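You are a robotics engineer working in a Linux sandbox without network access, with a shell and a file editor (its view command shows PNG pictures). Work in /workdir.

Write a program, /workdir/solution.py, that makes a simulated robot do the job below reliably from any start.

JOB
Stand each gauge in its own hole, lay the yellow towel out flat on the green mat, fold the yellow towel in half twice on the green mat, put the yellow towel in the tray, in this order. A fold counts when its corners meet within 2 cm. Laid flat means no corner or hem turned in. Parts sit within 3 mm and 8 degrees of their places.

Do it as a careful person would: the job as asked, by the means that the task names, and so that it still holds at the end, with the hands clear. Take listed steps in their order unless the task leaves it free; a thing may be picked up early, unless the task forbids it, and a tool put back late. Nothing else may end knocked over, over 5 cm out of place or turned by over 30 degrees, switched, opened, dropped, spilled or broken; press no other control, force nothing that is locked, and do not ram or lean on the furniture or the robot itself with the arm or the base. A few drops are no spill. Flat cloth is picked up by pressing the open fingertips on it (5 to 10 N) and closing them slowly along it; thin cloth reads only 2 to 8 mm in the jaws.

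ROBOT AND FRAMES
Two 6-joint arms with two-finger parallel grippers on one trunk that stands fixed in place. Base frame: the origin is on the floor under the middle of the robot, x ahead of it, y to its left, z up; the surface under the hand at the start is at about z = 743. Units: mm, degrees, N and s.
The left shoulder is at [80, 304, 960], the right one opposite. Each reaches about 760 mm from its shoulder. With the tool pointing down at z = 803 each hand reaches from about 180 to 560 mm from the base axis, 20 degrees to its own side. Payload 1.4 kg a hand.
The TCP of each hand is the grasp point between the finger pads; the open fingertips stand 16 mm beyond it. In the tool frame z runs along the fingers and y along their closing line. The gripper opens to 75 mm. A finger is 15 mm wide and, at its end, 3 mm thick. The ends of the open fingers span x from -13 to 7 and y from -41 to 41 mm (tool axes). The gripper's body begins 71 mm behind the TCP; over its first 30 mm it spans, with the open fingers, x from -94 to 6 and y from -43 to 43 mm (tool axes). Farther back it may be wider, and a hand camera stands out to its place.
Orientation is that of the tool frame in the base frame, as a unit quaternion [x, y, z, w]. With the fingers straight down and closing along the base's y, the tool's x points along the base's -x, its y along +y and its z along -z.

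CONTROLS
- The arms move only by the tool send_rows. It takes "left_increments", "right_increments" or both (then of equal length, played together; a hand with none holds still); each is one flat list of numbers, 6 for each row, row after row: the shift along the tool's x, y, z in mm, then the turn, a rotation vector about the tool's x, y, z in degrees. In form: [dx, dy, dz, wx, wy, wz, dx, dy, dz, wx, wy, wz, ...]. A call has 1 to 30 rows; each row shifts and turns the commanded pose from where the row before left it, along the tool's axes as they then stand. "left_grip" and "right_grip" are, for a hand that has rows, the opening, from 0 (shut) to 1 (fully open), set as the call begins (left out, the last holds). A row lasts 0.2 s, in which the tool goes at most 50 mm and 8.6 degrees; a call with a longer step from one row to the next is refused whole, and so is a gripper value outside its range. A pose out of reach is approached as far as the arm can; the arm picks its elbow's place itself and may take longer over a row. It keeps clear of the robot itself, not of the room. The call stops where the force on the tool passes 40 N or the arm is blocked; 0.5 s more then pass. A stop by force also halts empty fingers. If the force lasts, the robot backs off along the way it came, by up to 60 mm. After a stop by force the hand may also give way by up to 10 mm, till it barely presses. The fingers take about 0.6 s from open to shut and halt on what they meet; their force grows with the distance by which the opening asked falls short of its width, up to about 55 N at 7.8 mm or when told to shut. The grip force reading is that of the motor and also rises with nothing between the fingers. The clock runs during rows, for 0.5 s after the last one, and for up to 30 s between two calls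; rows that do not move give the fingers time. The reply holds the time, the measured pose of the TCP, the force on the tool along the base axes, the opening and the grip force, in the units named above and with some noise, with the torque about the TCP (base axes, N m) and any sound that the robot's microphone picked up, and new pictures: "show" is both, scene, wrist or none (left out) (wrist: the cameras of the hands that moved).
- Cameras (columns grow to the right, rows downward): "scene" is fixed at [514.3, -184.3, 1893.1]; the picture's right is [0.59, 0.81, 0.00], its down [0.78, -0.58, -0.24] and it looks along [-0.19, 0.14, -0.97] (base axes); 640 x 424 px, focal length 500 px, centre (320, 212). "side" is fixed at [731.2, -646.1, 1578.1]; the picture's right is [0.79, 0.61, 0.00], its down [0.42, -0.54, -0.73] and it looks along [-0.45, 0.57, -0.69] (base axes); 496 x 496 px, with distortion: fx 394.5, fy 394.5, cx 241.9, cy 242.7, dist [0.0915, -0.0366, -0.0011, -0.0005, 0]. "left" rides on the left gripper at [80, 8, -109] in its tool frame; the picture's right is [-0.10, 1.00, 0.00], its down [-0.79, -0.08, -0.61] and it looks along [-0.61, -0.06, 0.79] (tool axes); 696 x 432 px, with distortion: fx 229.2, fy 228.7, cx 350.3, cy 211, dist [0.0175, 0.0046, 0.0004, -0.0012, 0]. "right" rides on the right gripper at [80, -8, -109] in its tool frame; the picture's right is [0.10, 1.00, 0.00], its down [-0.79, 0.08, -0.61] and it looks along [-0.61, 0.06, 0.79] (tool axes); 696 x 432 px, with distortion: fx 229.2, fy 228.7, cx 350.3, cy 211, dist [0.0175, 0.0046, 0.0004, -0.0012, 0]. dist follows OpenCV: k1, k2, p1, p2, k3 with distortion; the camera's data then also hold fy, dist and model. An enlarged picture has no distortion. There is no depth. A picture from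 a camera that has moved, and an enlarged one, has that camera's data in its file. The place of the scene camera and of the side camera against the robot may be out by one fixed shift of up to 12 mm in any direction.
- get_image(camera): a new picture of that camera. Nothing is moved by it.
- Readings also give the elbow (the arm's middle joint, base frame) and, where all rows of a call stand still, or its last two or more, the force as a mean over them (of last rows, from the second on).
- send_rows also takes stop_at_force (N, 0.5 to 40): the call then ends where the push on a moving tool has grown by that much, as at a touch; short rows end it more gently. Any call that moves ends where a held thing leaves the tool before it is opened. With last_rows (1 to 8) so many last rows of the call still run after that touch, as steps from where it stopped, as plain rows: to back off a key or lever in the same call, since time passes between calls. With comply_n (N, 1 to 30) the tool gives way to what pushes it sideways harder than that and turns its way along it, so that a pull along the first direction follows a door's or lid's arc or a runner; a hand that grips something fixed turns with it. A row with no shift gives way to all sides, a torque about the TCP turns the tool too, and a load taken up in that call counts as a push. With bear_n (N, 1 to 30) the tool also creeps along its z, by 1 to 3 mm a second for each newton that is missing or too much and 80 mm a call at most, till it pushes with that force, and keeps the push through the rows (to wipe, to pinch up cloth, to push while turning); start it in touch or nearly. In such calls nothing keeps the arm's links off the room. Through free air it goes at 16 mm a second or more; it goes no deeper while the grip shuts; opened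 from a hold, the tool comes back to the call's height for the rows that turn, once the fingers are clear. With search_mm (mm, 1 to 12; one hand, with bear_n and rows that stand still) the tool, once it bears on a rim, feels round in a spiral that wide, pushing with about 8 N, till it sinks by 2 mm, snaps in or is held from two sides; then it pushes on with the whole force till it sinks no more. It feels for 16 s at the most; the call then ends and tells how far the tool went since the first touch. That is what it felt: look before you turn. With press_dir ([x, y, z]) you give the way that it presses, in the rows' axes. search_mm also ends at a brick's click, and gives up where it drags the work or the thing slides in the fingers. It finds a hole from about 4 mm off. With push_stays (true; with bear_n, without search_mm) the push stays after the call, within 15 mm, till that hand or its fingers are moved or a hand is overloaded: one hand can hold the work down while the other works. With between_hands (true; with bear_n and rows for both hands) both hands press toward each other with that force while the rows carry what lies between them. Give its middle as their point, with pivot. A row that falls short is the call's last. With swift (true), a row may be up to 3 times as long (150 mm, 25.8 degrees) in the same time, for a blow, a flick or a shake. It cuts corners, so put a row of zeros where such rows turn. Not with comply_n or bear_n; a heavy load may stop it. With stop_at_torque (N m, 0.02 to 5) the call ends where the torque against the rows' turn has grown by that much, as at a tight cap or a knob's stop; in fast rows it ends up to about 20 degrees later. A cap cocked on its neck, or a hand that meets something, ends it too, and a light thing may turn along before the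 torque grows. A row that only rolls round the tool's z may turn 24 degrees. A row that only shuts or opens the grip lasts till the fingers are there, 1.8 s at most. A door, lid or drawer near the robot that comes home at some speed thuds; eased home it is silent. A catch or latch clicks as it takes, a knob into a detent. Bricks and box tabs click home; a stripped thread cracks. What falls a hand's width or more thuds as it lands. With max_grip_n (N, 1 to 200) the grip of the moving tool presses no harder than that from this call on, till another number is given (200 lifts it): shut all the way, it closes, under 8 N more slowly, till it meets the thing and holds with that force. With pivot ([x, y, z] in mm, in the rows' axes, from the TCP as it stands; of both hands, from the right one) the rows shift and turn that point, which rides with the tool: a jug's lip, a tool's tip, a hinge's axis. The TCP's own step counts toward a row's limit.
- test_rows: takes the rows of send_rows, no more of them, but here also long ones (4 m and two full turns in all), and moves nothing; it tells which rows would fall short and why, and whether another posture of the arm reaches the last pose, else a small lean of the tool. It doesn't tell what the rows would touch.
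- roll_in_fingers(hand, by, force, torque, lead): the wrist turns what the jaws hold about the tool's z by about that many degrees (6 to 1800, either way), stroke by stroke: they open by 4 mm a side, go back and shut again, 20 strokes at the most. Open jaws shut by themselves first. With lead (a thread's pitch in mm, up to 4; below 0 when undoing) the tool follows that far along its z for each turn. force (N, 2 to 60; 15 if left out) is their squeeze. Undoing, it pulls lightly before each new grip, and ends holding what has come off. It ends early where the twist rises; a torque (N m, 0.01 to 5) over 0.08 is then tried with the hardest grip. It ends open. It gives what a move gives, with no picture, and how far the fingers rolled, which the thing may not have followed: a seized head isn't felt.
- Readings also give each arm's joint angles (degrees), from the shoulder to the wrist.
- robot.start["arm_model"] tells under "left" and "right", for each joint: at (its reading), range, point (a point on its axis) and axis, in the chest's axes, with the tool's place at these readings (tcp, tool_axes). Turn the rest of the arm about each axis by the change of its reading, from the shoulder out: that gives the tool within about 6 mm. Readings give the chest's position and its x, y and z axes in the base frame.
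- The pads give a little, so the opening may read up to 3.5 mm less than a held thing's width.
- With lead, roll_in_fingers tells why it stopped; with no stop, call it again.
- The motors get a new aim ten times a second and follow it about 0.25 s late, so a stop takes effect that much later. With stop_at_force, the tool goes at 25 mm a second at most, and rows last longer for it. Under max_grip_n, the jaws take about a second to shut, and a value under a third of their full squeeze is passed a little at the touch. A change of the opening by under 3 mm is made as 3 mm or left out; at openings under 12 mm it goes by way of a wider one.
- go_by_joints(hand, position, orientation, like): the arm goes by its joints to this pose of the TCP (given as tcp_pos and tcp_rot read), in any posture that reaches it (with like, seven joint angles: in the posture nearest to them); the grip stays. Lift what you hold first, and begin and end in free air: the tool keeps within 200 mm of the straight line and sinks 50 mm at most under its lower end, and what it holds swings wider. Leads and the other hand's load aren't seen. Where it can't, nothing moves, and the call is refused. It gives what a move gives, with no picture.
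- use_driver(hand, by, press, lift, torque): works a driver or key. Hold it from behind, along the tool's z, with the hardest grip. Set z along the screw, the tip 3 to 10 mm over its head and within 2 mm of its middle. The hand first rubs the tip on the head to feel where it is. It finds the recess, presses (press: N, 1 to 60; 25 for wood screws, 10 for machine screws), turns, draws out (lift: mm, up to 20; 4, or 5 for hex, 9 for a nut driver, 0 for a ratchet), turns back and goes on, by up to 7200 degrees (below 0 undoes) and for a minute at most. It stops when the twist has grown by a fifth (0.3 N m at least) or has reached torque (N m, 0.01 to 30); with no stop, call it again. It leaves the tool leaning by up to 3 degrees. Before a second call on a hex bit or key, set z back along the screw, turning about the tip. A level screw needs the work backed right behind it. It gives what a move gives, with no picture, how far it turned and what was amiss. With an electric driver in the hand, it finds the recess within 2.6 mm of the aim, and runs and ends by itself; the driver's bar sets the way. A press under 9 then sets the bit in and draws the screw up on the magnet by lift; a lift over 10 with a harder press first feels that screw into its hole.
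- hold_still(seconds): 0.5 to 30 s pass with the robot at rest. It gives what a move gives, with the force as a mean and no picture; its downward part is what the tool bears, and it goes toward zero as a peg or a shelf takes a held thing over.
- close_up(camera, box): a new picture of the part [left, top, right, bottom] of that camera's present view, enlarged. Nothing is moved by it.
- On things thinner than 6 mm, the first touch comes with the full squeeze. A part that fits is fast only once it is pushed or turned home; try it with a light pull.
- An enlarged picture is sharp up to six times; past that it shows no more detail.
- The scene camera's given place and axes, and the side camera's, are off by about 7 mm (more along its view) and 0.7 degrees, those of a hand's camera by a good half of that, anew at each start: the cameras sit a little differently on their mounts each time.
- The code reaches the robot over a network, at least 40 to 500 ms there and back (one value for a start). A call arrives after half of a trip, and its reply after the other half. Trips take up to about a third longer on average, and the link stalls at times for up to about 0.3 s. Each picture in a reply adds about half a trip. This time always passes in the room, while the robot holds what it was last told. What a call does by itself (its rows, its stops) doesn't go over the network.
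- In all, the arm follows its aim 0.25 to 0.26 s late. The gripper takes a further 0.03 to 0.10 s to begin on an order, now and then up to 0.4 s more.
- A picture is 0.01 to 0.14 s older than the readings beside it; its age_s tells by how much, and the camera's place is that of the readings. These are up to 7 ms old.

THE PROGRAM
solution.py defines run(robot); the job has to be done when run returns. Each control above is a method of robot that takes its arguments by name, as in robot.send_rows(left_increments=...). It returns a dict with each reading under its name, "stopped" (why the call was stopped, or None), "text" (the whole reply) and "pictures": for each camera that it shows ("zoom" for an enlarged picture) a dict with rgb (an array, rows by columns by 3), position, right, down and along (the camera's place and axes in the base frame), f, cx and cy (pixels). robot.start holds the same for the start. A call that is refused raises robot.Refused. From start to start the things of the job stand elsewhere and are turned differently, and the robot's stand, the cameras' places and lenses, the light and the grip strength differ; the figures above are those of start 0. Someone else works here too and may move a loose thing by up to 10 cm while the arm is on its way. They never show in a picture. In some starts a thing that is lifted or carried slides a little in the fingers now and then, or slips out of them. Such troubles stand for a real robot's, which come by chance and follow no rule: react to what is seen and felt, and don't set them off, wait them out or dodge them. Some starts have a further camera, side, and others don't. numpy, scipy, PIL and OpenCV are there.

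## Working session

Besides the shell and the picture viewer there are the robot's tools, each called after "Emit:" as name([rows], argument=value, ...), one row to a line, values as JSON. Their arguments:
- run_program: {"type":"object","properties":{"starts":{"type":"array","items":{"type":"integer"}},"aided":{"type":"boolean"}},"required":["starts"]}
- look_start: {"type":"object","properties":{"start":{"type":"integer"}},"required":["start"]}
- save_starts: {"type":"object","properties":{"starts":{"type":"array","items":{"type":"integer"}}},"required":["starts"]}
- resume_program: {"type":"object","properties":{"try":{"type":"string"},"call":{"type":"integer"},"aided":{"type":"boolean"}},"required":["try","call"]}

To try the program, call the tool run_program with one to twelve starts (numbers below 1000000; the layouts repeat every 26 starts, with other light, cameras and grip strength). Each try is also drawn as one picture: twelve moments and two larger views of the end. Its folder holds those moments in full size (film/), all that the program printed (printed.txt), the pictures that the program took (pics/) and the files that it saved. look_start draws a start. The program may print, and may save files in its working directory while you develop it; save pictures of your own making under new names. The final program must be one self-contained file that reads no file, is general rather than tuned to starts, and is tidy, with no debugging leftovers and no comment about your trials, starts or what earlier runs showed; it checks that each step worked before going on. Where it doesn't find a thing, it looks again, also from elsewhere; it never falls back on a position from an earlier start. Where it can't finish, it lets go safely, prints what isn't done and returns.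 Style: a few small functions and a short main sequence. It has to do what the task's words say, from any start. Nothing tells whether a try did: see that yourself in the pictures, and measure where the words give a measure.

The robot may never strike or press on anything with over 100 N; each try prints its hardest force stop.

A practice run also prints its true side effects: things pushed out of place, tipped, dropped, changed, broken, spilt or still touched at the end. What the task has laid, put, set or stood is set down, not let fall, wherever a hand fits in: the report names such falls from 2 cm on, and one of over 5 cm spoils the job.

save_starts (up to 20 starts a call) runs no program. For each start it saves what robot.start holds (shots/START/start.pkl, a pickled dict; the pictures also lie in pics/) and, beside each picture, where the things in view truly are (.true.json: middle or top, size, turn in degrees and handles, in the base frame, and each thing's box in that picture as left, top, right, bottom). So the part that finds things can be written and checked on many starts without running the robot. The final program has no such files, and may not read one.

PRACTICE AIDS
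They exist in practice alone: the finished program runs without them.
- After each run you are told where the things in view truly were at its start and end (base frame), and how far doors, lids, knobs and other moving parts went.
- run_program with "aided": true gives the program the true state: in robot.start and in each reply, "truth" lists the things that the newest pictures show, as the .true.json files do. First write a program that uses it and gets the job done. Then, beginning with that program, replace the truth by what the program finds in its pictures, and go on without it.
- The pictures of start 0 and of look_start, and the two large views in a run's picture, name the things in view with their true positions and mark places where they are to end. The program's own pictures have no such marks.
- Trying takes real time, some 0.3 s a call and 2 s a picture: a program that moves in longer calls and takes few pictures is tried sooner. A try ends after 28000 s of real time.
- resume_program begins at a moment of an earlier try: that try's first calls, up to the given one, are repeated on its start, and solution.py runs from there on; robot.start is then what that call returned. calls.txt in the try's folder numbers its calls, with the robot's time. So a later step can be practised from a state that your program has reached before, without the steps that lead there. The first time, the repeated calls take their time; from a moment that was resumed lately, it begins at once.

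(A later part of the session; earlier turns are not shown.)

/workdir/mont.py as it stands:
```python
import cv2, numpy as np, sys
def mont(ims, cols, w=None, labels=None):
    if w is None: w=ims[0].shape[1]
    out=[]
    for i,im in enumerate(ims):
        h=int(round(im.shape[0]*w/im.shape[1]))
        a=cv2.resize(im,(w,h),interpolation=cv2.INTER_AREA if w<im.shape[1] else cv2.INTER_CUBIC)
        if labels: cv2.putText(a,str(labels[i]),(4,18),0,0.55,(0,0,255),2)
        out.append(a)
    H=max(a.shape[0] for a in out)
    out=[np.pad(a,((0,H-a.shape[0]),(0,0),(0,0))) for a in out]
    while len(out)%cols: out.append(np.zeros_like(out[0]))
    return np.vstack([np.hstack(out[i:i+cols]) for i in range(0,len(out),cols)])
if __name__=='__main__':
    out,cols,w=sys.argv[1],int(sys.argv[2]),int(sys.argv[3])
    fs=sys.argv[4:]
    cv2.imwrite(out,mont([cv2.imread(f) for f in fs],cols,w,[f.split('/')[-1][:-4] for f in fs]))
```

Emit:
run_program(starts=[1,3])

```text
start 1: the program ran to its end; ended at 71 s after 58 calls; force stops 0; side effects: none; picture: runs/005_start1/film.png
truly, at the start (base frame, mm): oak block middle [567.0, 305.0, 755.0], turned -156.0 degrees; sixteen millimetre gauge middle [442.0, 327.0, 771.0], turned 140.0 degrees; twenty millimetre gauge middle [265.0, 307.0, 771.0], turned -77.0 degrees; twenty-four millimetre gauge middle [373.0, 345.0, 771.0], turned -66.0 degrees; twenty-eight millimetre gauge middle [537.0, 422.0, 771.0], turned 25.0 degrees; thirty-two millimetre gauge middle [388.0, 421.0, 771.0], turned -86.0 degrees; thirty-six millimetre gauge middle [250.0, 229.0, 771.0], turned 156.0 degrees; forty millimetre gauge middle [322.0, 278.0, 771.0], turned -43.0 degrees; yellow towel middle [374.0, -144.0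, 764.0], its own corners [[379.0, -191.0, 744.0], [462.0, -206.0, 772.0], [487.0, -156.0, 744.0], [315.0, -13.0, 744.0]], 28% lying open; green mat top [505.0, -50.0, 743.0], turned -90.0 degrees; tray top [420.0, -435.0, 744.0], turned -90.0 degrees
truly, at the end (base frame, mm): oak block middle [567.0, 305.0, 755.0], turned -156.0 degrees; sixteen millimetre gauge middle [442.0, 327.0, 771.0], turned 140.0 degrees; twenty millimetre gauge middle [265.0, 307.0, 771.0], turned -77.0 degrees; twenty-four millimetre gauge middle [373.0, 345.0, 771.0], turned -66.0 degrees; twenty-eight millimetre gauge middle [537.0, 422.0, 771.0], turned 25.0 degrees; thirty-two millimetre gauge middle [388.0, 421.0, 771.0], turned -86.0 degrees; thirty-six millimetre gauge middle [250.0, 229.0, 771.0], turned 156.0 degrees; forty millimetre gauge middle [322.0, 278.0, 771.0], turned -43.0 degrees; yellow towel middle [374.0, -144.0, 764.0], its own corners [[379.0, -191.0, 744.0], [462.0, -206.0, 772.0], [487.0, -156.0, 744.0], [315.0, -13.0, 744.0]], 28% lying open; green mat top [505.0, -50.0, 743.0], turned -90.0 degrees; tray top [420.0, -435.0, 744.0], turned -90.0 degrees; tray middle [420.0, -435.0, 755.0], turned -90.0 degrees
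 [ 0.17  0.09 -0.2 ] [-16.0, 1.7, -1.0] [-0.03, -0.16, -0.16]
39.8 [ 1.  1. -1.  1.  1.  1.] [-0.34 -2.09  1.88 -1.81 -1.01 -0.72] [-0.03 -0.19  0.06] [-16.8, 3.1, -1.9] [-0.06, -0.16, -0.12]
41.0 [-1. -1.  1. -1. -1. -1.] [ 0.26 -1.09  0.58 -0.61 -0.11  0.18] [0.11 0.13 0.28] [-9.0, 0.6, -0.7] [0.0, -0.08, -0.01]
42.3 [-1. -1.  1. -1. -1. -1.] [ 0.36 -0.09 -0.32  0.29  0.79  0.98] [-0.04 -0.42 -0.57] [4.8, -1.0, 1.0] [-0.01, 0.11, 0.09]
43.5 [-1. -1.  1. -1. -1. -1.] [ 0.36  0.81 -1.22  1.29  0.99  0.88] [-0.07 -0.02  0.01] [7.6, -1.6, 1.3] [0.02, 0.13, 0.11]
44.7 [-1. -1.  1. -1. -1. -1.] [ 0.36  1.71 -1.12  1.69  1.09  0.98] [-0.23 -0.63 -0.46] [13.5, -2.6, 1.2] [0.03, 0.16, 0.17]
46.0 [-4. -4.  4. -4. -4. -4.] [ 0.06  2.21 -1.32  1.79  1.19  0.98] [-0.21  0.54 -0.43] [16.2, -0.4, -0.5] [0.04, 0.16, 0.13]
47.2 [ 0.  0. -0.  0.  0.  0.] [ 0.06  2.21 -1.22  1.69  0.99  0.88] [-0.08  0.43 -0.57] [15.2, 0.3, 0.6] [0.0, 0.14, 0.1]
48.4 [ 0.  0. -0.  0.  0.  0.] [ 0.06  2.21 -1.22  1.69  0.99  0.88] [ 0.02  0.43 -0.57] [14.3, 0.4, -0.9] [0.02, 0.17, 0.15]
49.7 [ 1.  1. -1.  1.  1.  1.] [-0.44  1.21 -0.12  0.69  0.09 -0.02] [-0.16  0.25 -0.75] [7.5, 1.1, -0.3] [0.04, 0.13, -0.01]
50.9 [ 1.  1. -1.  1.  1.  1.] [-0.34  0.31  0.78 -0.31 -0.71 -0.72] [ 0.16  0.03 -0.51] [-3.8, 0.6, -1.3] [0.04, -0.01, -0.14]
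52.1 [ 1.  1. -1.  1.  1.  1.] [-0.24 -0.69  1.68 -1.21 -1.01 -0.72] [-0.01 -0.38 -0.08] [-7.0, 0.8, -0.7] [-0.02, -0.06, -0.16]
53.4 [ 1.  1. -1.  1.  1.  1.] [-0.34 -1.59  1.98 -2.01 -1.11 -0.82] [ 0.18  0.13 -0.23] [-14.9, 1.2, -2.4] [-0.05, -0.19, -0.13]
54.6 [-0.14 -1.89 -0.2   0.19  0.07 -1.01] [-0.2   0.2   0.87 -1.2  -0.98  0.19] [0.06 0.01 0.33] [-8.8, 1.3, -2.2] [-0.08, -0.15, -0.06]
55.8 [ 1.19  1.78  0.64 -1.64  1.46 -1.  ] [-0.19 -1.48  0.23  0.44 -0.95  0.79] [ 0.04 -0.34 -0.01] [-10.8, 1.1, 0.4] [-0.13, -0.01, -0.01]
57.1 [ 1.76 -2.14  1.83 -0.04 -2.5  -0.63] [-0.25  0.56 -0.9   0.38  0.75  0.82] [ 0.22 -0.18  0.35] [9.1, -0.6, 1.7] [0.01, 0.09, 0.11]
58.3 [ 0.11  0.55 -1.96 -2.21  0.4  -0.93] [-0.35  0.12  0.97  1.5   0.45  0.75] [-0.04  0.27 -0.26] [-3.7, 1.3, -0.7] [-0.02, 0.18, 0.11]
59.5 [ 0.47  1.52 -3.3   0.51  2.45 -0.6 ] [-0.42 -1.3   0.87  0.99 -1.    0.85] [ 0.1  -0.17 -0.07] [-12.9, 2.0, -1.2] [-0.1, 0.06, -0.01]
dither 62.6 [ 0.09 -1.55  0.61  0.09  0.05  0.33] [-14.8, 1.9, -1.5] [0.01, -0.05, 0.0]
dither 65.6 [ 0.2  -1.01  0.04 -0.    0.38  0.12] [-6.0, -0.2, -0.3] [0.02, -0.01, 0.0]
gbj 66.4 [ 0.2  -1.01  0.04 -0.    0.38  0.12]

start 3: the program ran to its end; ended at 84 s after 58 calls; force stops 0; side effects: none; picture: runs/005_start3/film.png
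truly, at the start (base frame, mm): oak block middle [616.0, 358.0, 755.0], turned 92.0 degrees; sixteen millimetre gauge middle [417.0, 350.0, 771.0], turned -143.0 degrees; twenty millimetre gauge middle [561.0, 243.0, 771.0], turned -93.0 degrees; twenty-four millimetre gauge middle [347.0, 432.0, 771.0], turned 70.0 degrees; twenty-eight millimetre gauge middle [328.0, 344.0, 771.0], turned -174.0 degrees; thirty-two millimetre gauge middle [521.0, 384.0, 771.0], turned 3.0 degrees; thirty-six millimetre gauge middle [467.0, 312.0, 771.0], turned 82.0 degrees; forty millimetre gauge middle [436.0, 418.0, 771.0], turned -166.0 degrees; yellow towel middle [382.0, -214.0, 761.0], its own corners [[383.0, -276.0, 744.0], [398.0, -371.0, 772.0], [406.0, -157.0, 744.0], [267.0, -136.0, 741.0]], 29% lying open; green mat top [555.0, -50.0, 743.0], turned -90.0 degrees; tray top [470.0, -435.0, 744.0], turned -90.0 degrees; tray middle [470.0, -435.0, 755.0], turned -90.0 degrees
truly, at the end (base frame, mm): oak block middle [616.0, 358.0, 755.0], turned 92.0 degrees; sixteen millimetre gauge middle [417.0, 350.0, 771.0], turned -143.0 degrees; twenty millimetre gauge middle [561.0, 243.0, 771.0], turned -93.0 degrees; twenty-four millimetre gauge middle [347.0, 432.0, 771.0], turned 70.0 degrees; twenty-eight millimetre gauge middle [328.0, 344.0, 771.0], turned -174.0 degrees; thirty-two millimetre gauge middle [521.0, 384.0, 771.0], turned 3.0 degrees; thirty-six millimetre gauge middle [467.0, 312.0, 771.0], turned 82.0 degrees; forty millimetre gauge middle [436.0, 418.0, 771.0], turned -166.0 degrees; yellow towel middle [382.0, -214.0, 761.0], its own corners [[383.0, -276.0, 744.0], [398.0, -371.0, 772.0], [406.0, -157.0, 744.0], [267.0, -136.0, 741.0]], 29%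 lying open; green mat top [555.0, -50.0, 743.0], turned -90.0 degrees; tray top [470.0, -435.0, 744.0], turned -90.0 degrees; tray middle [470.0, -435.0, 755.0], turned -90.0 degrees
.72] [-0.07 -0.42 -0.48] [-15.7, 1.9, -0.9] [-0.02, -0.13, -0.13]
45.8 [ 1.  1. -1.  1.  1.  1.] [-0.55 -1.97  1.6  -1.35 -1.03 -0.72] [ 0.11 -0.14 -0.35] [-14.8, 2.8, -1.0] [-0.03, -0.11, -0.12]
47.2 [-1. -1.  1. -1. -1. -1.] [ 0.15 -0.97  0.5  -0.25 -0.03  0.28] [ 0.07 -0.03 -0.11] [-10.4, 0.5, 0.7] [-0.06, -0.06, 0.06]
48.7 [-1. -1.  1. -1. -1. -1.] [ 0.35 -0.07 -0.4   0.65  0.77  0.78] [-0.04  0.04  0.07] [-2.6, -0.4, 0.0] [-0.02, -0.01, 0.12]
50.1 [-1. -1.  1. -1. -1. -1.] [ 0.45  0.83 -0.8   1.15  1.07  0.78] [-0.04 -0.01 -0.02] [11.6, -1.6, 1.1] [0.01, 0.12, 0.16]
51.6 [-1. -1.  1. -1. -1. -1.] [ 0.25  1.73 -0.9   1.35  0.77  0.68] [-0.06  0.   -0.46] [14.7, -0.5, -1.7] [0.02, 0.14, 0.12]
53.0 [-4. -4.  4. -4. -4. -4.] [ 0.05  1.83 -0.8   1.35  1.07  1.08] [0.16 0.18 0.09] [14.7, -0.2, -0.3] [-0.01, 0.15, 0.12]
54.5 [ 0.  0. -0.  0.  0.  0.] [ 0.05  1.83 -0.8   1.35  0.77  0.78] [ 0.17 -0.06 -0.  ] [12.2, -0.4, 0.6] [0.03, 0.15, 0.1]
56.0 [ 0.  0. -0.  0.  0.  0.] [ 0.05  1.83 -0.8   1.35  0.77  0.68] [ 0.17  0.01 -0.1 ] [12.4, -0.1, 0.5] [0.03, 0.1, 0.13]
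57.4 [ 1.  1. -1.  1.  1.  1.] [-0.55  0.83  0.1   0.35 -0.13 -0.22] [0.42 0.51 0.68] [1.7, 0.2, -0.7] [0.0, -0.02, -0.03]
59.0 [ 1.  1. -1.  1.  1.  1.] [-0.25 -0.07  1.   -0.55 -0.93 -0.52] [ 0.07 -0.28  0.36] [-5.7, 0.8, -1.8] [0.02, -0.07, -0.15]
60.4 [ 1.  1. -1.  1.  1.  1.] [-0.35 -0.97  1.3  -1.25 -1.03 -0.82] [-0.08 -0.48 -0.35] [-9.6, 1.2, -1.4] [-0.01, -0.14, -0.16]
61.8 [ 1.  1. -1.  1.  1.  1.] [-0.45 -1.87  1.7  -1.45 -1.13 -0.62] [-0.1  -0.51 -0.26] [-16.5, 1.9, -1.1] [-0.06, -0.12, -0.12]
63.3 [-0.14 -1.89 -0.2   0.19  0.07 -1.01] [-0.31  0.02  1.2  -1.04 -0.9   0.3 ] [-0.31 -0.4  -0.75] [-9.5, 0.1, -2.5] [-0.1, -0.14, 0.0]
64.9 [ 1.19  1.78  0.64 -1.64  1.46 -1.  ] [-0.49 -1.46  0.35  0.7  -1.16  0.6 ] [ 0.09  0.19 -0.09] [-10.2, 1.2, 0.2] [-0.11, 0.13, -0.03]
66.3 [ 1.76 -2.14  1.83 -0.04 -2.5  -0.63] [-0.15  0.48 -0.47  0.54  0.94  0.73] [ 0.09 -0.66 -0.13] [8.1, 0.0, 1.0] [-0.03, 0.12, 0.12]
67.8 [ 0.11  0.55 -1.96 -2.21  0.4  -0.93] [-0.26  0.03  1.09  1.55  0.54  0.96] [-0.12 -0.2  -0.58] [-4.5, 1.2, -1.9] [0.0, 0.2, 0.12]
69.2 [ 0.47  1.52 -3.3   0.51  2.45 -0.6 ] [-0.43 -1.28  1.49  0.84 -1.01  0.85] [0.58 0.54 0.62] [-13.7, 3.3, -1.8] [-0.16, 0.08, 0.0]
dither 72.5 [ 0.18 -1.34  0.53 -0.05  0.23  0.34] [-10.2, 0.4, 0.0] [0.01, -0.04, 0.01]
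dither 75.7 [ 0.19 -0.89 -0.14 -0.25  0.36  0.23] [-7.7, 0.9, -0.1] [0.06, -0.06, 0.07]
gbj 76.8 [ 0.19 -0.89 -0.14 -0.25  0.36  0.23]
```

```bash
cd /workdir; ls runs; cat runs/005_start1/printed.txt;  head -24 runs/005_start3/printed.txt; python3 mont.py v/a.png 3 660 runs/005_start1/pics/0*_zoom.png runs/005_start3/pics/0*_zoom.png
```

```text
003_start0
004_start0
004_start1
004_start2
004_start5
005_start1
005_start3
gbj 1.0 0.006453364484501725 [ -0.    17.31 101.98  50.7   90.     0.01] [-0.2  -0.51 -0.68  3.3   0.2   1.99] [ 0.36 -0.21 -0.41] [0.6, -0.1, 2.7] [-0.02, 0.16, 0.1]
hold 2.6 [-0.2  -0.51 -0.68  1.5   0.2   0.59] [ 0.21 -0.3  -0.22]
3.9 [ 4.  4. -4.  4.  4.  4.] [-0.4  -1.41  1.62 -1.6  -1.1  -1.01] [-0.38  0.35 -0.46] [-8.9, 2.0, -2.6] [-0.09, -0.13, -0.11]
5.1 [ 0.  0. -0.  0.  0.  0.] [-0.3  -1.41  1.42 -1.5  -1.   -0.91] [ 0.18 -0.17 -0.03] [-9.4, 1.8, -1.9] [-0.13, -0.15, -0.1]
6.3 [ 1.  1. -1.  1.  1.  1.] [-0.4  -1.41  1.52 -1.5  -0.9  -0.91] [-0.16 -0.26 -0.48] [-9.4, 1.4, -2.3] [-0.09, -0.1, -0.08]
7.5 [-1. -1.  1. -1. -1. -1.] [ 0.2  -0.51  0.52 -0.5   0.   -0.01] [-0.44  0.19 -0.23] [-3.1, -0.3, -0.6] [-0.01, -0.07, -0.02]
8.8 [-1. -1.  1. -1. -1. -1.] [ 0.3   0.49 -0.48  0.4   0.8   0.59] [-0.14 -0.36 -0.27] [4.0, -1.8, 0.3] [0.11, 0.05, 0.08]
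10.0 [-1. -1.  1. -1. -1. -1.] [ 0.5   1.39 -0.88  1.3   0.9   0.79] [-0.35 -0.28 -0.28] [7.6, -0.8, 0.7] [0.11, 0.15, 0.05]
11.3 [-1. -1.  1. -1. -1. -1.] [ 0.4   2.09 -1.28  1.6   0.9   0.79] [ 0.11 -0.03 -0.15] [8.4, -1.7, 1.1] [0.07, 0.13, 0.09]
12.5 [-4. -4.  4. -4. -4. -4.] [ 0.5   1.59 -0.78  1.4   1.1   0.79] [ 0.06 -0.16 -0.21] [8.2, -1.1, 1.6] [0.06, 0.15, 0.13]
13.7 [ 0.  0. -0.  0.  0.  0.] [ 0.4   1.59 -0.78  1.4   0.9   0.69] [ 0.17  0.22 -0.3 ] [8.2, -0.9, -0.3] [0.08, 0.15, 0.09]
14.9 [ 0.  0. -0.  0.  0.  0.] [ 0.4   1.49 -0.68  1.4   0.9   0.59] [-0.18  0.28 -0.08] [6.9, -1.0, 2.7] [0.04, 0.11, 0.08]
16.2 [ 1.  1. -1.  1.  1.  1.] [-0.3   0.59  0.22  0.4  -0.1  -0.31] [ 0.32 -0.14 -0.1 ] [0.0, 1.3, -0.8] [-0.01, 0.03, 0.0]
17.4 [ 1.  1. -1.  1.  1.  1.] [-0.5  -0.31  1.22 -0.5  -0.9  -1.01] [-0.44  0.4  -0.66] [-5.2, 0.4, -3.2] [-0.05, -0.07, -0.09]
18.6 [ 1.  1. -1.  1.  1.  1.] [-0.4  -1.21  1.32 -1.3  -0.9  -0.71] [-0.06 -0.21 -0.41] [-9.2, 0.7, -2.0] [-0.07, -0.17, -0.09]
19.9 [ 1.  1. -1.  1.  1.  1.] [-0.5  -1.11  1.22 -1.3  -1.2  -1.01] [-0.1  -0.15 -0.4 ] [-8.9, 1.0, -1.3] [-0.08, -0.14, -0.11]
21.1 [ 0.69  1.64  0.66 -2.61  1.81  0.89] [-0.39 -1.05  0.56  1.3  -1.01 -0.7 ] [ 0.01  0.22 -0.23] [-6.2, 2.4, 0.6] [-0.07, 0.14, -0.09]
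22.4 [-1.07  1.16  0.73  0.59  0.06  1.09] [ 0.39 -1.22 -0.17  0.72 -0.66 -0.49] [0.1  0.08 0.13] [-3.2, 0.2, 2.0] [-0.09, 0.1, -0.12]
23.6 [-1.47 -0.33 -0.96  1.2   0.08 -0.58] [ 0.46 -0.89  0.79 -0.48 -0.64 -0.01] [ 0.12  0.08 -0.16] [-6.6, -0.1, -0.7] [-0.11, -0.06, -0.02]
24.8 [-1.56 -0.51  0.02 -0.55  2.59  2.01] [ 0.42 -0.38  0.77  0.07 -1.03 -0.62] [ 0.13 -0.   -0.23] [-4.0, -0.7, -1.9] [-0.11, 0.02, -0.08]
26.1 [-5.42 -3.78 -0.35 -0.84  0.43  0.43] [ 0.25  1.5   1.12  0.91 -0.76 -0.75] [-0.06  0.32 -0.16] [0.1, -0.8, -4.5] [-0.1, 0.09, -0.07]
dither 29.1 [-0.07  1.21  0.8  -0.53 -0.1   0.08] [1.0, 0.4, -3.9] [0.02, -0.04, 0.0]
dither 32.1 [ 0.24  1.16  0.43 -0.14  0.42  0.07] [1.3, -0.1, -2.8] [0.0, 0.01, -0.01]
gbj 33.0 [ 0.24  1.16  0.43 -0.14  0.42  0.07]
gbj 34.3 0.016995904571049072 [ 2.14 53.39 58.62 23.01 91.51  1.52] [ 0.06 -1.19  1.58  2.69  0.99  0.98] [0.07 0.47 0.14] [-15.0, 0.4, -1.5] [0.01, 0.13, 0.09]
hold 35.9 [ 0.16 -1.09  0.88  1.79  0.99  0.78] [-0.2  -0.38 -0.8 ]
37.3 [ 4.  4. -4.  4.  4.  4.] [-0.04 -1.99  1.98 -1.81 -1.11 -0.92] [ 0.29 -0.38  0.38] [-17.9, 3.2, -2.0] [-0.04, -0.14, -0.12]
38.6 [ 0.  0. -0.  0.  0.  0.] [-0.04 -1.89  1.38 -1.31 -1.01 -0.72] [ 0.17  0.09 -0.2 ] [-16.0, 1.7, -1.0] [-0.03, -0.16, -0.16]
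39.8 [ 1.  1. -1.  1.  1.  1.] [-0.34 -2.09  1.88 -1.81 -1.01 -0.72] [-0.03 -0.19  0.06] [-16.8, 3.1, -1.9] [-0.06, -0.16, -0.12]
41.0 [-1. -1.  1. -1. -1. -1.] [ 0.26 -1.09  0.58 -0.61 -0.11  0.18] [0.11 0.13 0.28] [-9.0, 0.6, -0.7] [0.0, -0.08, -0.01]
42.3 [-1. -1.  1. -1. -1. -1.] [ 0.36 -0.09 -0.32  0.29  0.79  0.98] [-0.04 -0.42 -0.57] [4.8, -1.0, 1.0] [-0.01, 0.11, 0.09]
43.5 [-1. -1.  1. -1. -1. -1.] [ 0.36  0.81 -1.22  1.29  0.99  0.88] [-0.07 -0.02  0.01] [7.6, -1.6, 1.3] [0.02, 0.13, 0.11]
44.7 [-1. -1.  1. -1. -1. -1.] [ 0.36  1.71 -1.12  1.69  1.09  0.98] [-0.23 -0.63 -0.46] [13.5, -2.6, 1.2] [0.03, 0.16, 0.17]
46.0 [-4. -4.  4. -4. -4. -4.] [ 0.06  2.21 -1.32  1.79  1.19  0.98] [-0.21  0.54 -0.43] [16.2, -0.4, -0.5] [0.04, 0.16, 0.13]
47.2 [ 0.  0. -0.  0.  0.  0.] [ 0.06  2.21 -1.22  1.69  0.99  0.88] [-0.08  0.43 -0.57] [15.2, 0.3, 0.6] [0.0, 0.14, 0.1]
48.4 [ 0.  0. -0.  0.  0.  0.] [ 0.06  2.21 -1.22  1.69  0.99  0.88] [ 0.02  0.43 -0.57] [14.3, 0.4, -0.9] [0.02, 0.17, 0.15]
49.7 [ 1.  1. -1.  1.  1.  1.] [-0.44  1.21 -0.12  0.69  0.09 -0.02] [-0.16  0.25 -0.75] [7.5, 1.1, -0.3] [0.04, 0.13, -0.01]
50.9 [ 1.  1. -1.  1.  1.  1.] [-0.34  0.31  0.78 -0.31 -0.71 -0.72] [ 0.16  0.03 -0.51] [-3.8, 0.6, -1.3] [0.04, -0.01, -0.14]
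52.1 [ 1.  1. -1.  1.  1.  1.] [-0.24 -0.69  1.68 -1.21 -1.01 -0.72] [-0.01 -0.38 -0.08] [-7.0, 0.8, -0.7] [-0.02, -0.06, -0.16]
53.4 [ 1.  1. -1.  1.  1.  1.] [-0.34 -1.59  1.98 -2.01 -1.11 -0.82] [ 0.18  0.13 -0.23] [-14.9, 1.2, -2.4] [-0.05, -0.19, -0.13]
54.6 [-0.14 -1.89 -0.2   0.19  0.07 -1.01] [-0.2   0.2   0.87 -1.2  -0.98  0.19] [0.06 0.01 0.33] [-8.8, 1.3, -2.2] [-0.08, -0.15, -0.06]
55.8 [ 1.19  1.78  0.64 -1.64  1.46 -1.  ] [-0.19 -1.48  0.23  0.44 -0.95  0.79] [ 0.04 -0.34 -0.01] [-10.8, 1.1, 0.4] [-0.13, -0.01, -0.01]
57.1 [ 1.76 -2.14  1.83 -0.04 -2.5  -0.63] [-0.25  0.56 -0.9   0.38  0.75  0.82] [ 0.22 -0.18  0.35] [9.1, -0.6, 1.7] [0.01, 0.09, 0.11]
58.3 [ 0.11  0.55 -1.96 -2.21  0.4  -0.93] [-0.35  0.12  0.97  1.5   0.45  0.75] [-0.04  0.27 -0.26] [-3.7, 1.3, -0.7] [-0.02, 0.18, 0.11]
59.5 [ 0.47  1.52 -3.3   0.51  2.45 -0.6 ] [-0.42 -1.3   0.87  0.99 -1.    0.85] [ 0.1  -0.17 -0.07] [-12.9, 2.0, -1.2] [-0.1, 0.06, -0.01]
dither 62.6 [ 0.09 -1.55  0.61  0.09  0.05  0.33] [-14.8, 1.9, -1.5] [0.01, -0.05, 0.0]
dither 65.6 [ 0.2  -1.01  0.04 -0.    0.38  0.12] [-6.0, -0.2, -0.3] [0.02, -0.01, 0.0]
gbj 66.4 [ 0.2  -1.01  0.04 -0.    0.38  0.12]
gbj 1.4 0.01981589013095774 [  0.01  17.3  102.04  50.66  90.01   0.  ] [ 0.19 -0.6  -0.94  2.64 -0.11 -2.8 ] [ 0.24  0.12 -0.17] [1.0, 0.4, 2.7] [-0.03, 0.11, -0.06]
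hold 3.2 [ 0.19 -0.6  -0.84  1.14 -0.11 -0.9 ] [ 0.15  0.24 -0.28]
4.7 [ 4.  4. -4.  4.  4.  4.] [-0.31 -1.4   1.56 -1.56 -0.81 -0.8 ] [ 0.15  0.   -0.05] [-7.9, 1.9, -1.5] [-0.1, -0.14, -0.08]
6.1 [ 0.  0. -0.  0.  0.  0.] [-0.31 -1.2   1.26 -1.16 -0.81 -0.7 ] [-0.04 -0.16 -0.48] [-8.5, 1.8, -2.1] [-0.11, -0.11, -0.05]
7.6 [ 1.  1. -1.  1.  1.  1.] [-0.41 -1.3   1.16 -0.96 -0.81 -0.8 ] [ 0.06  0.23 -0.11] [-8.9, 2.2, -2.2] [-0.08, -0.11, -0.09]
9.1 [-1. -1.  1. -1. -1. -1.] [ 0.29 -0.3   0.16 -0.06  0.09  0.2 ] [ 0.16 -0.32 -0.16] [-0.5, -0.9, 0.3] [0.01, -0.03, -0.01]
10.5 [-1. -1.  1. -1. -1. -1.] [ 0.49  0.6  -0.84  0.94  0.99  0.8 ] [0.35 0.34 0.41] [3.5, -1.9, 0.7] [0.09, 0.06, 0.04]
11.9 [-1. -1.  1. -1. -1. -1.] [ 0.39  1.6  -0.74  1.14  0.89  0.7 ] [ 0.08  0.53 -0.26] [8.8, -1.8, 1.0] [0.1, 0.09, 0.09]
13.4 [-1. -1.  1. -1. -1. -1.] [ 0.39  1.7  -1.04  1.34  0.79  0.6 ] [ 0.4  -0.14  0.08] [8.9, -1.4, 1.7] [0.09, 0.13, 0.09]
14.8 [-4. -4.  4. -4. -4. -4.] [ 0.39  1.3  -1.04  1.34  1.19  1.  ] [0.27 0.07 0.08] [8.3, 0.1, 0.8] [0.07, 0.11, 0.09]
16.2 [ 0.  0. -0.  0.  0.  0.] [ 0.39  1.3  -0.94  1.34  0.99  0.9 ] [-0.35 -0.15 -0.34] [8.1, 0.3, 1.0] [0.08, 0.14, 0.07]
17.6 [ 0.  0. -0.  0.  0.  0.] [ 0.39  1.3  -0.94  1.34  0.99  0.9 ] [-0.25 -0.15 -0.34] [7.4, -0.3, 1.4] [0.04, 0.17, 0.12]
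19.0 [ 1.  1. -1.  1.  1.  1.] [-0.31  0.3  -0.04  0.34  0.09 -0.  ] [ 0.44 -0.09  0.39] [0.9, 2.4, 1.0] [0.0, 0.05, -0.06]
20.5 [ 1.  1. -1.  1.  1.  1.] [-0.41 -0.6   0.96 -0.56 -0.81 -0.5 ] [-0.09 -0.2  -0.27] [-4.0, 2.3, -1.4] [-0.06, -0.08, -0.12]
22.1 [ 1.  1. -1.  1.  1.  1.] [-0.41 -0.9   0.86 -0.86 -0.91 -0.6 ] [ 0.11 -0.26 -0.02] [-8.2, 0.5, -2.4] [-0.08, -0.12, -0.1]
23.5 [ 1.  1. -1.  1.  1.  1.] [-0.31 -0.9   0.86 -1.06 -0.91 -0.6 ] [0.07 0.04 0.22] [-7.8, 1.3, -2.6] [-0.1, -0.09, -0.12]
24.9 [ 0.69  1.64  0.66 -2.61  1.81  0.89] [-0.6  -1.05  0.2   1.14 -1.32 -0.9 ] [ 0.23 -0.33 -0.07] [-4.1, 1.5, 1.7] [-0.08, 0.12, -0.08]
26.4 [-1.07  1.16  0.73  0.59  0.06  1.09] [ 0.18 -1.01 -0.53  0.65 -0.77 -0.69] [ 0.05  0.22 -0.24] [0.0, -0.3, 3.1] [-0.12, 0.09, -0.11]
27.8 [-1.47 -0.33 -0.96  1.2   0.08 -0.58] [ 0.05 -0.68  0.44 -0.54 -0.85 -0.11] [-0.17  0.39 -0.24] [-4.6, -1.5, 0.1] [-0.06, -0.06, 0.0]
29.3 [-1.56 -0.51  0.02 -0.55  2.59  2.01] [ 0.51 -0.27  0.42  0.01 -0.74 -0.62] [-0.08  0.27  0.02] [-2.8, -1.5, 0.1] [-0.09, -0.03, -0.07]
30.7 [-5.42 -3.78 -0.35 -0.84  0.43  0.43] [ 0.34  0.81  0.87  0.65 -0.67 -0.75] [-0.    0.26  0.19] [2.4, -1.6, -1.2] [-0.08, 0.08, -0.11]
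dither 33.9 [-0.08  1.12  0.35 -0.29 -0.01 -0.02] [-0.2, 1.3, -2.6] [-0.08, -0.07, -0.03]
dither 37.1 [ 0.23  0.97  0.18 -0.    0.41  0.17] [0.7, -0.4, -2.0] [0.0, 0.0, 0.03]
gbj 38.2 [ 0.13  0.97  0.18 -0.1   0.41  0.17]
```

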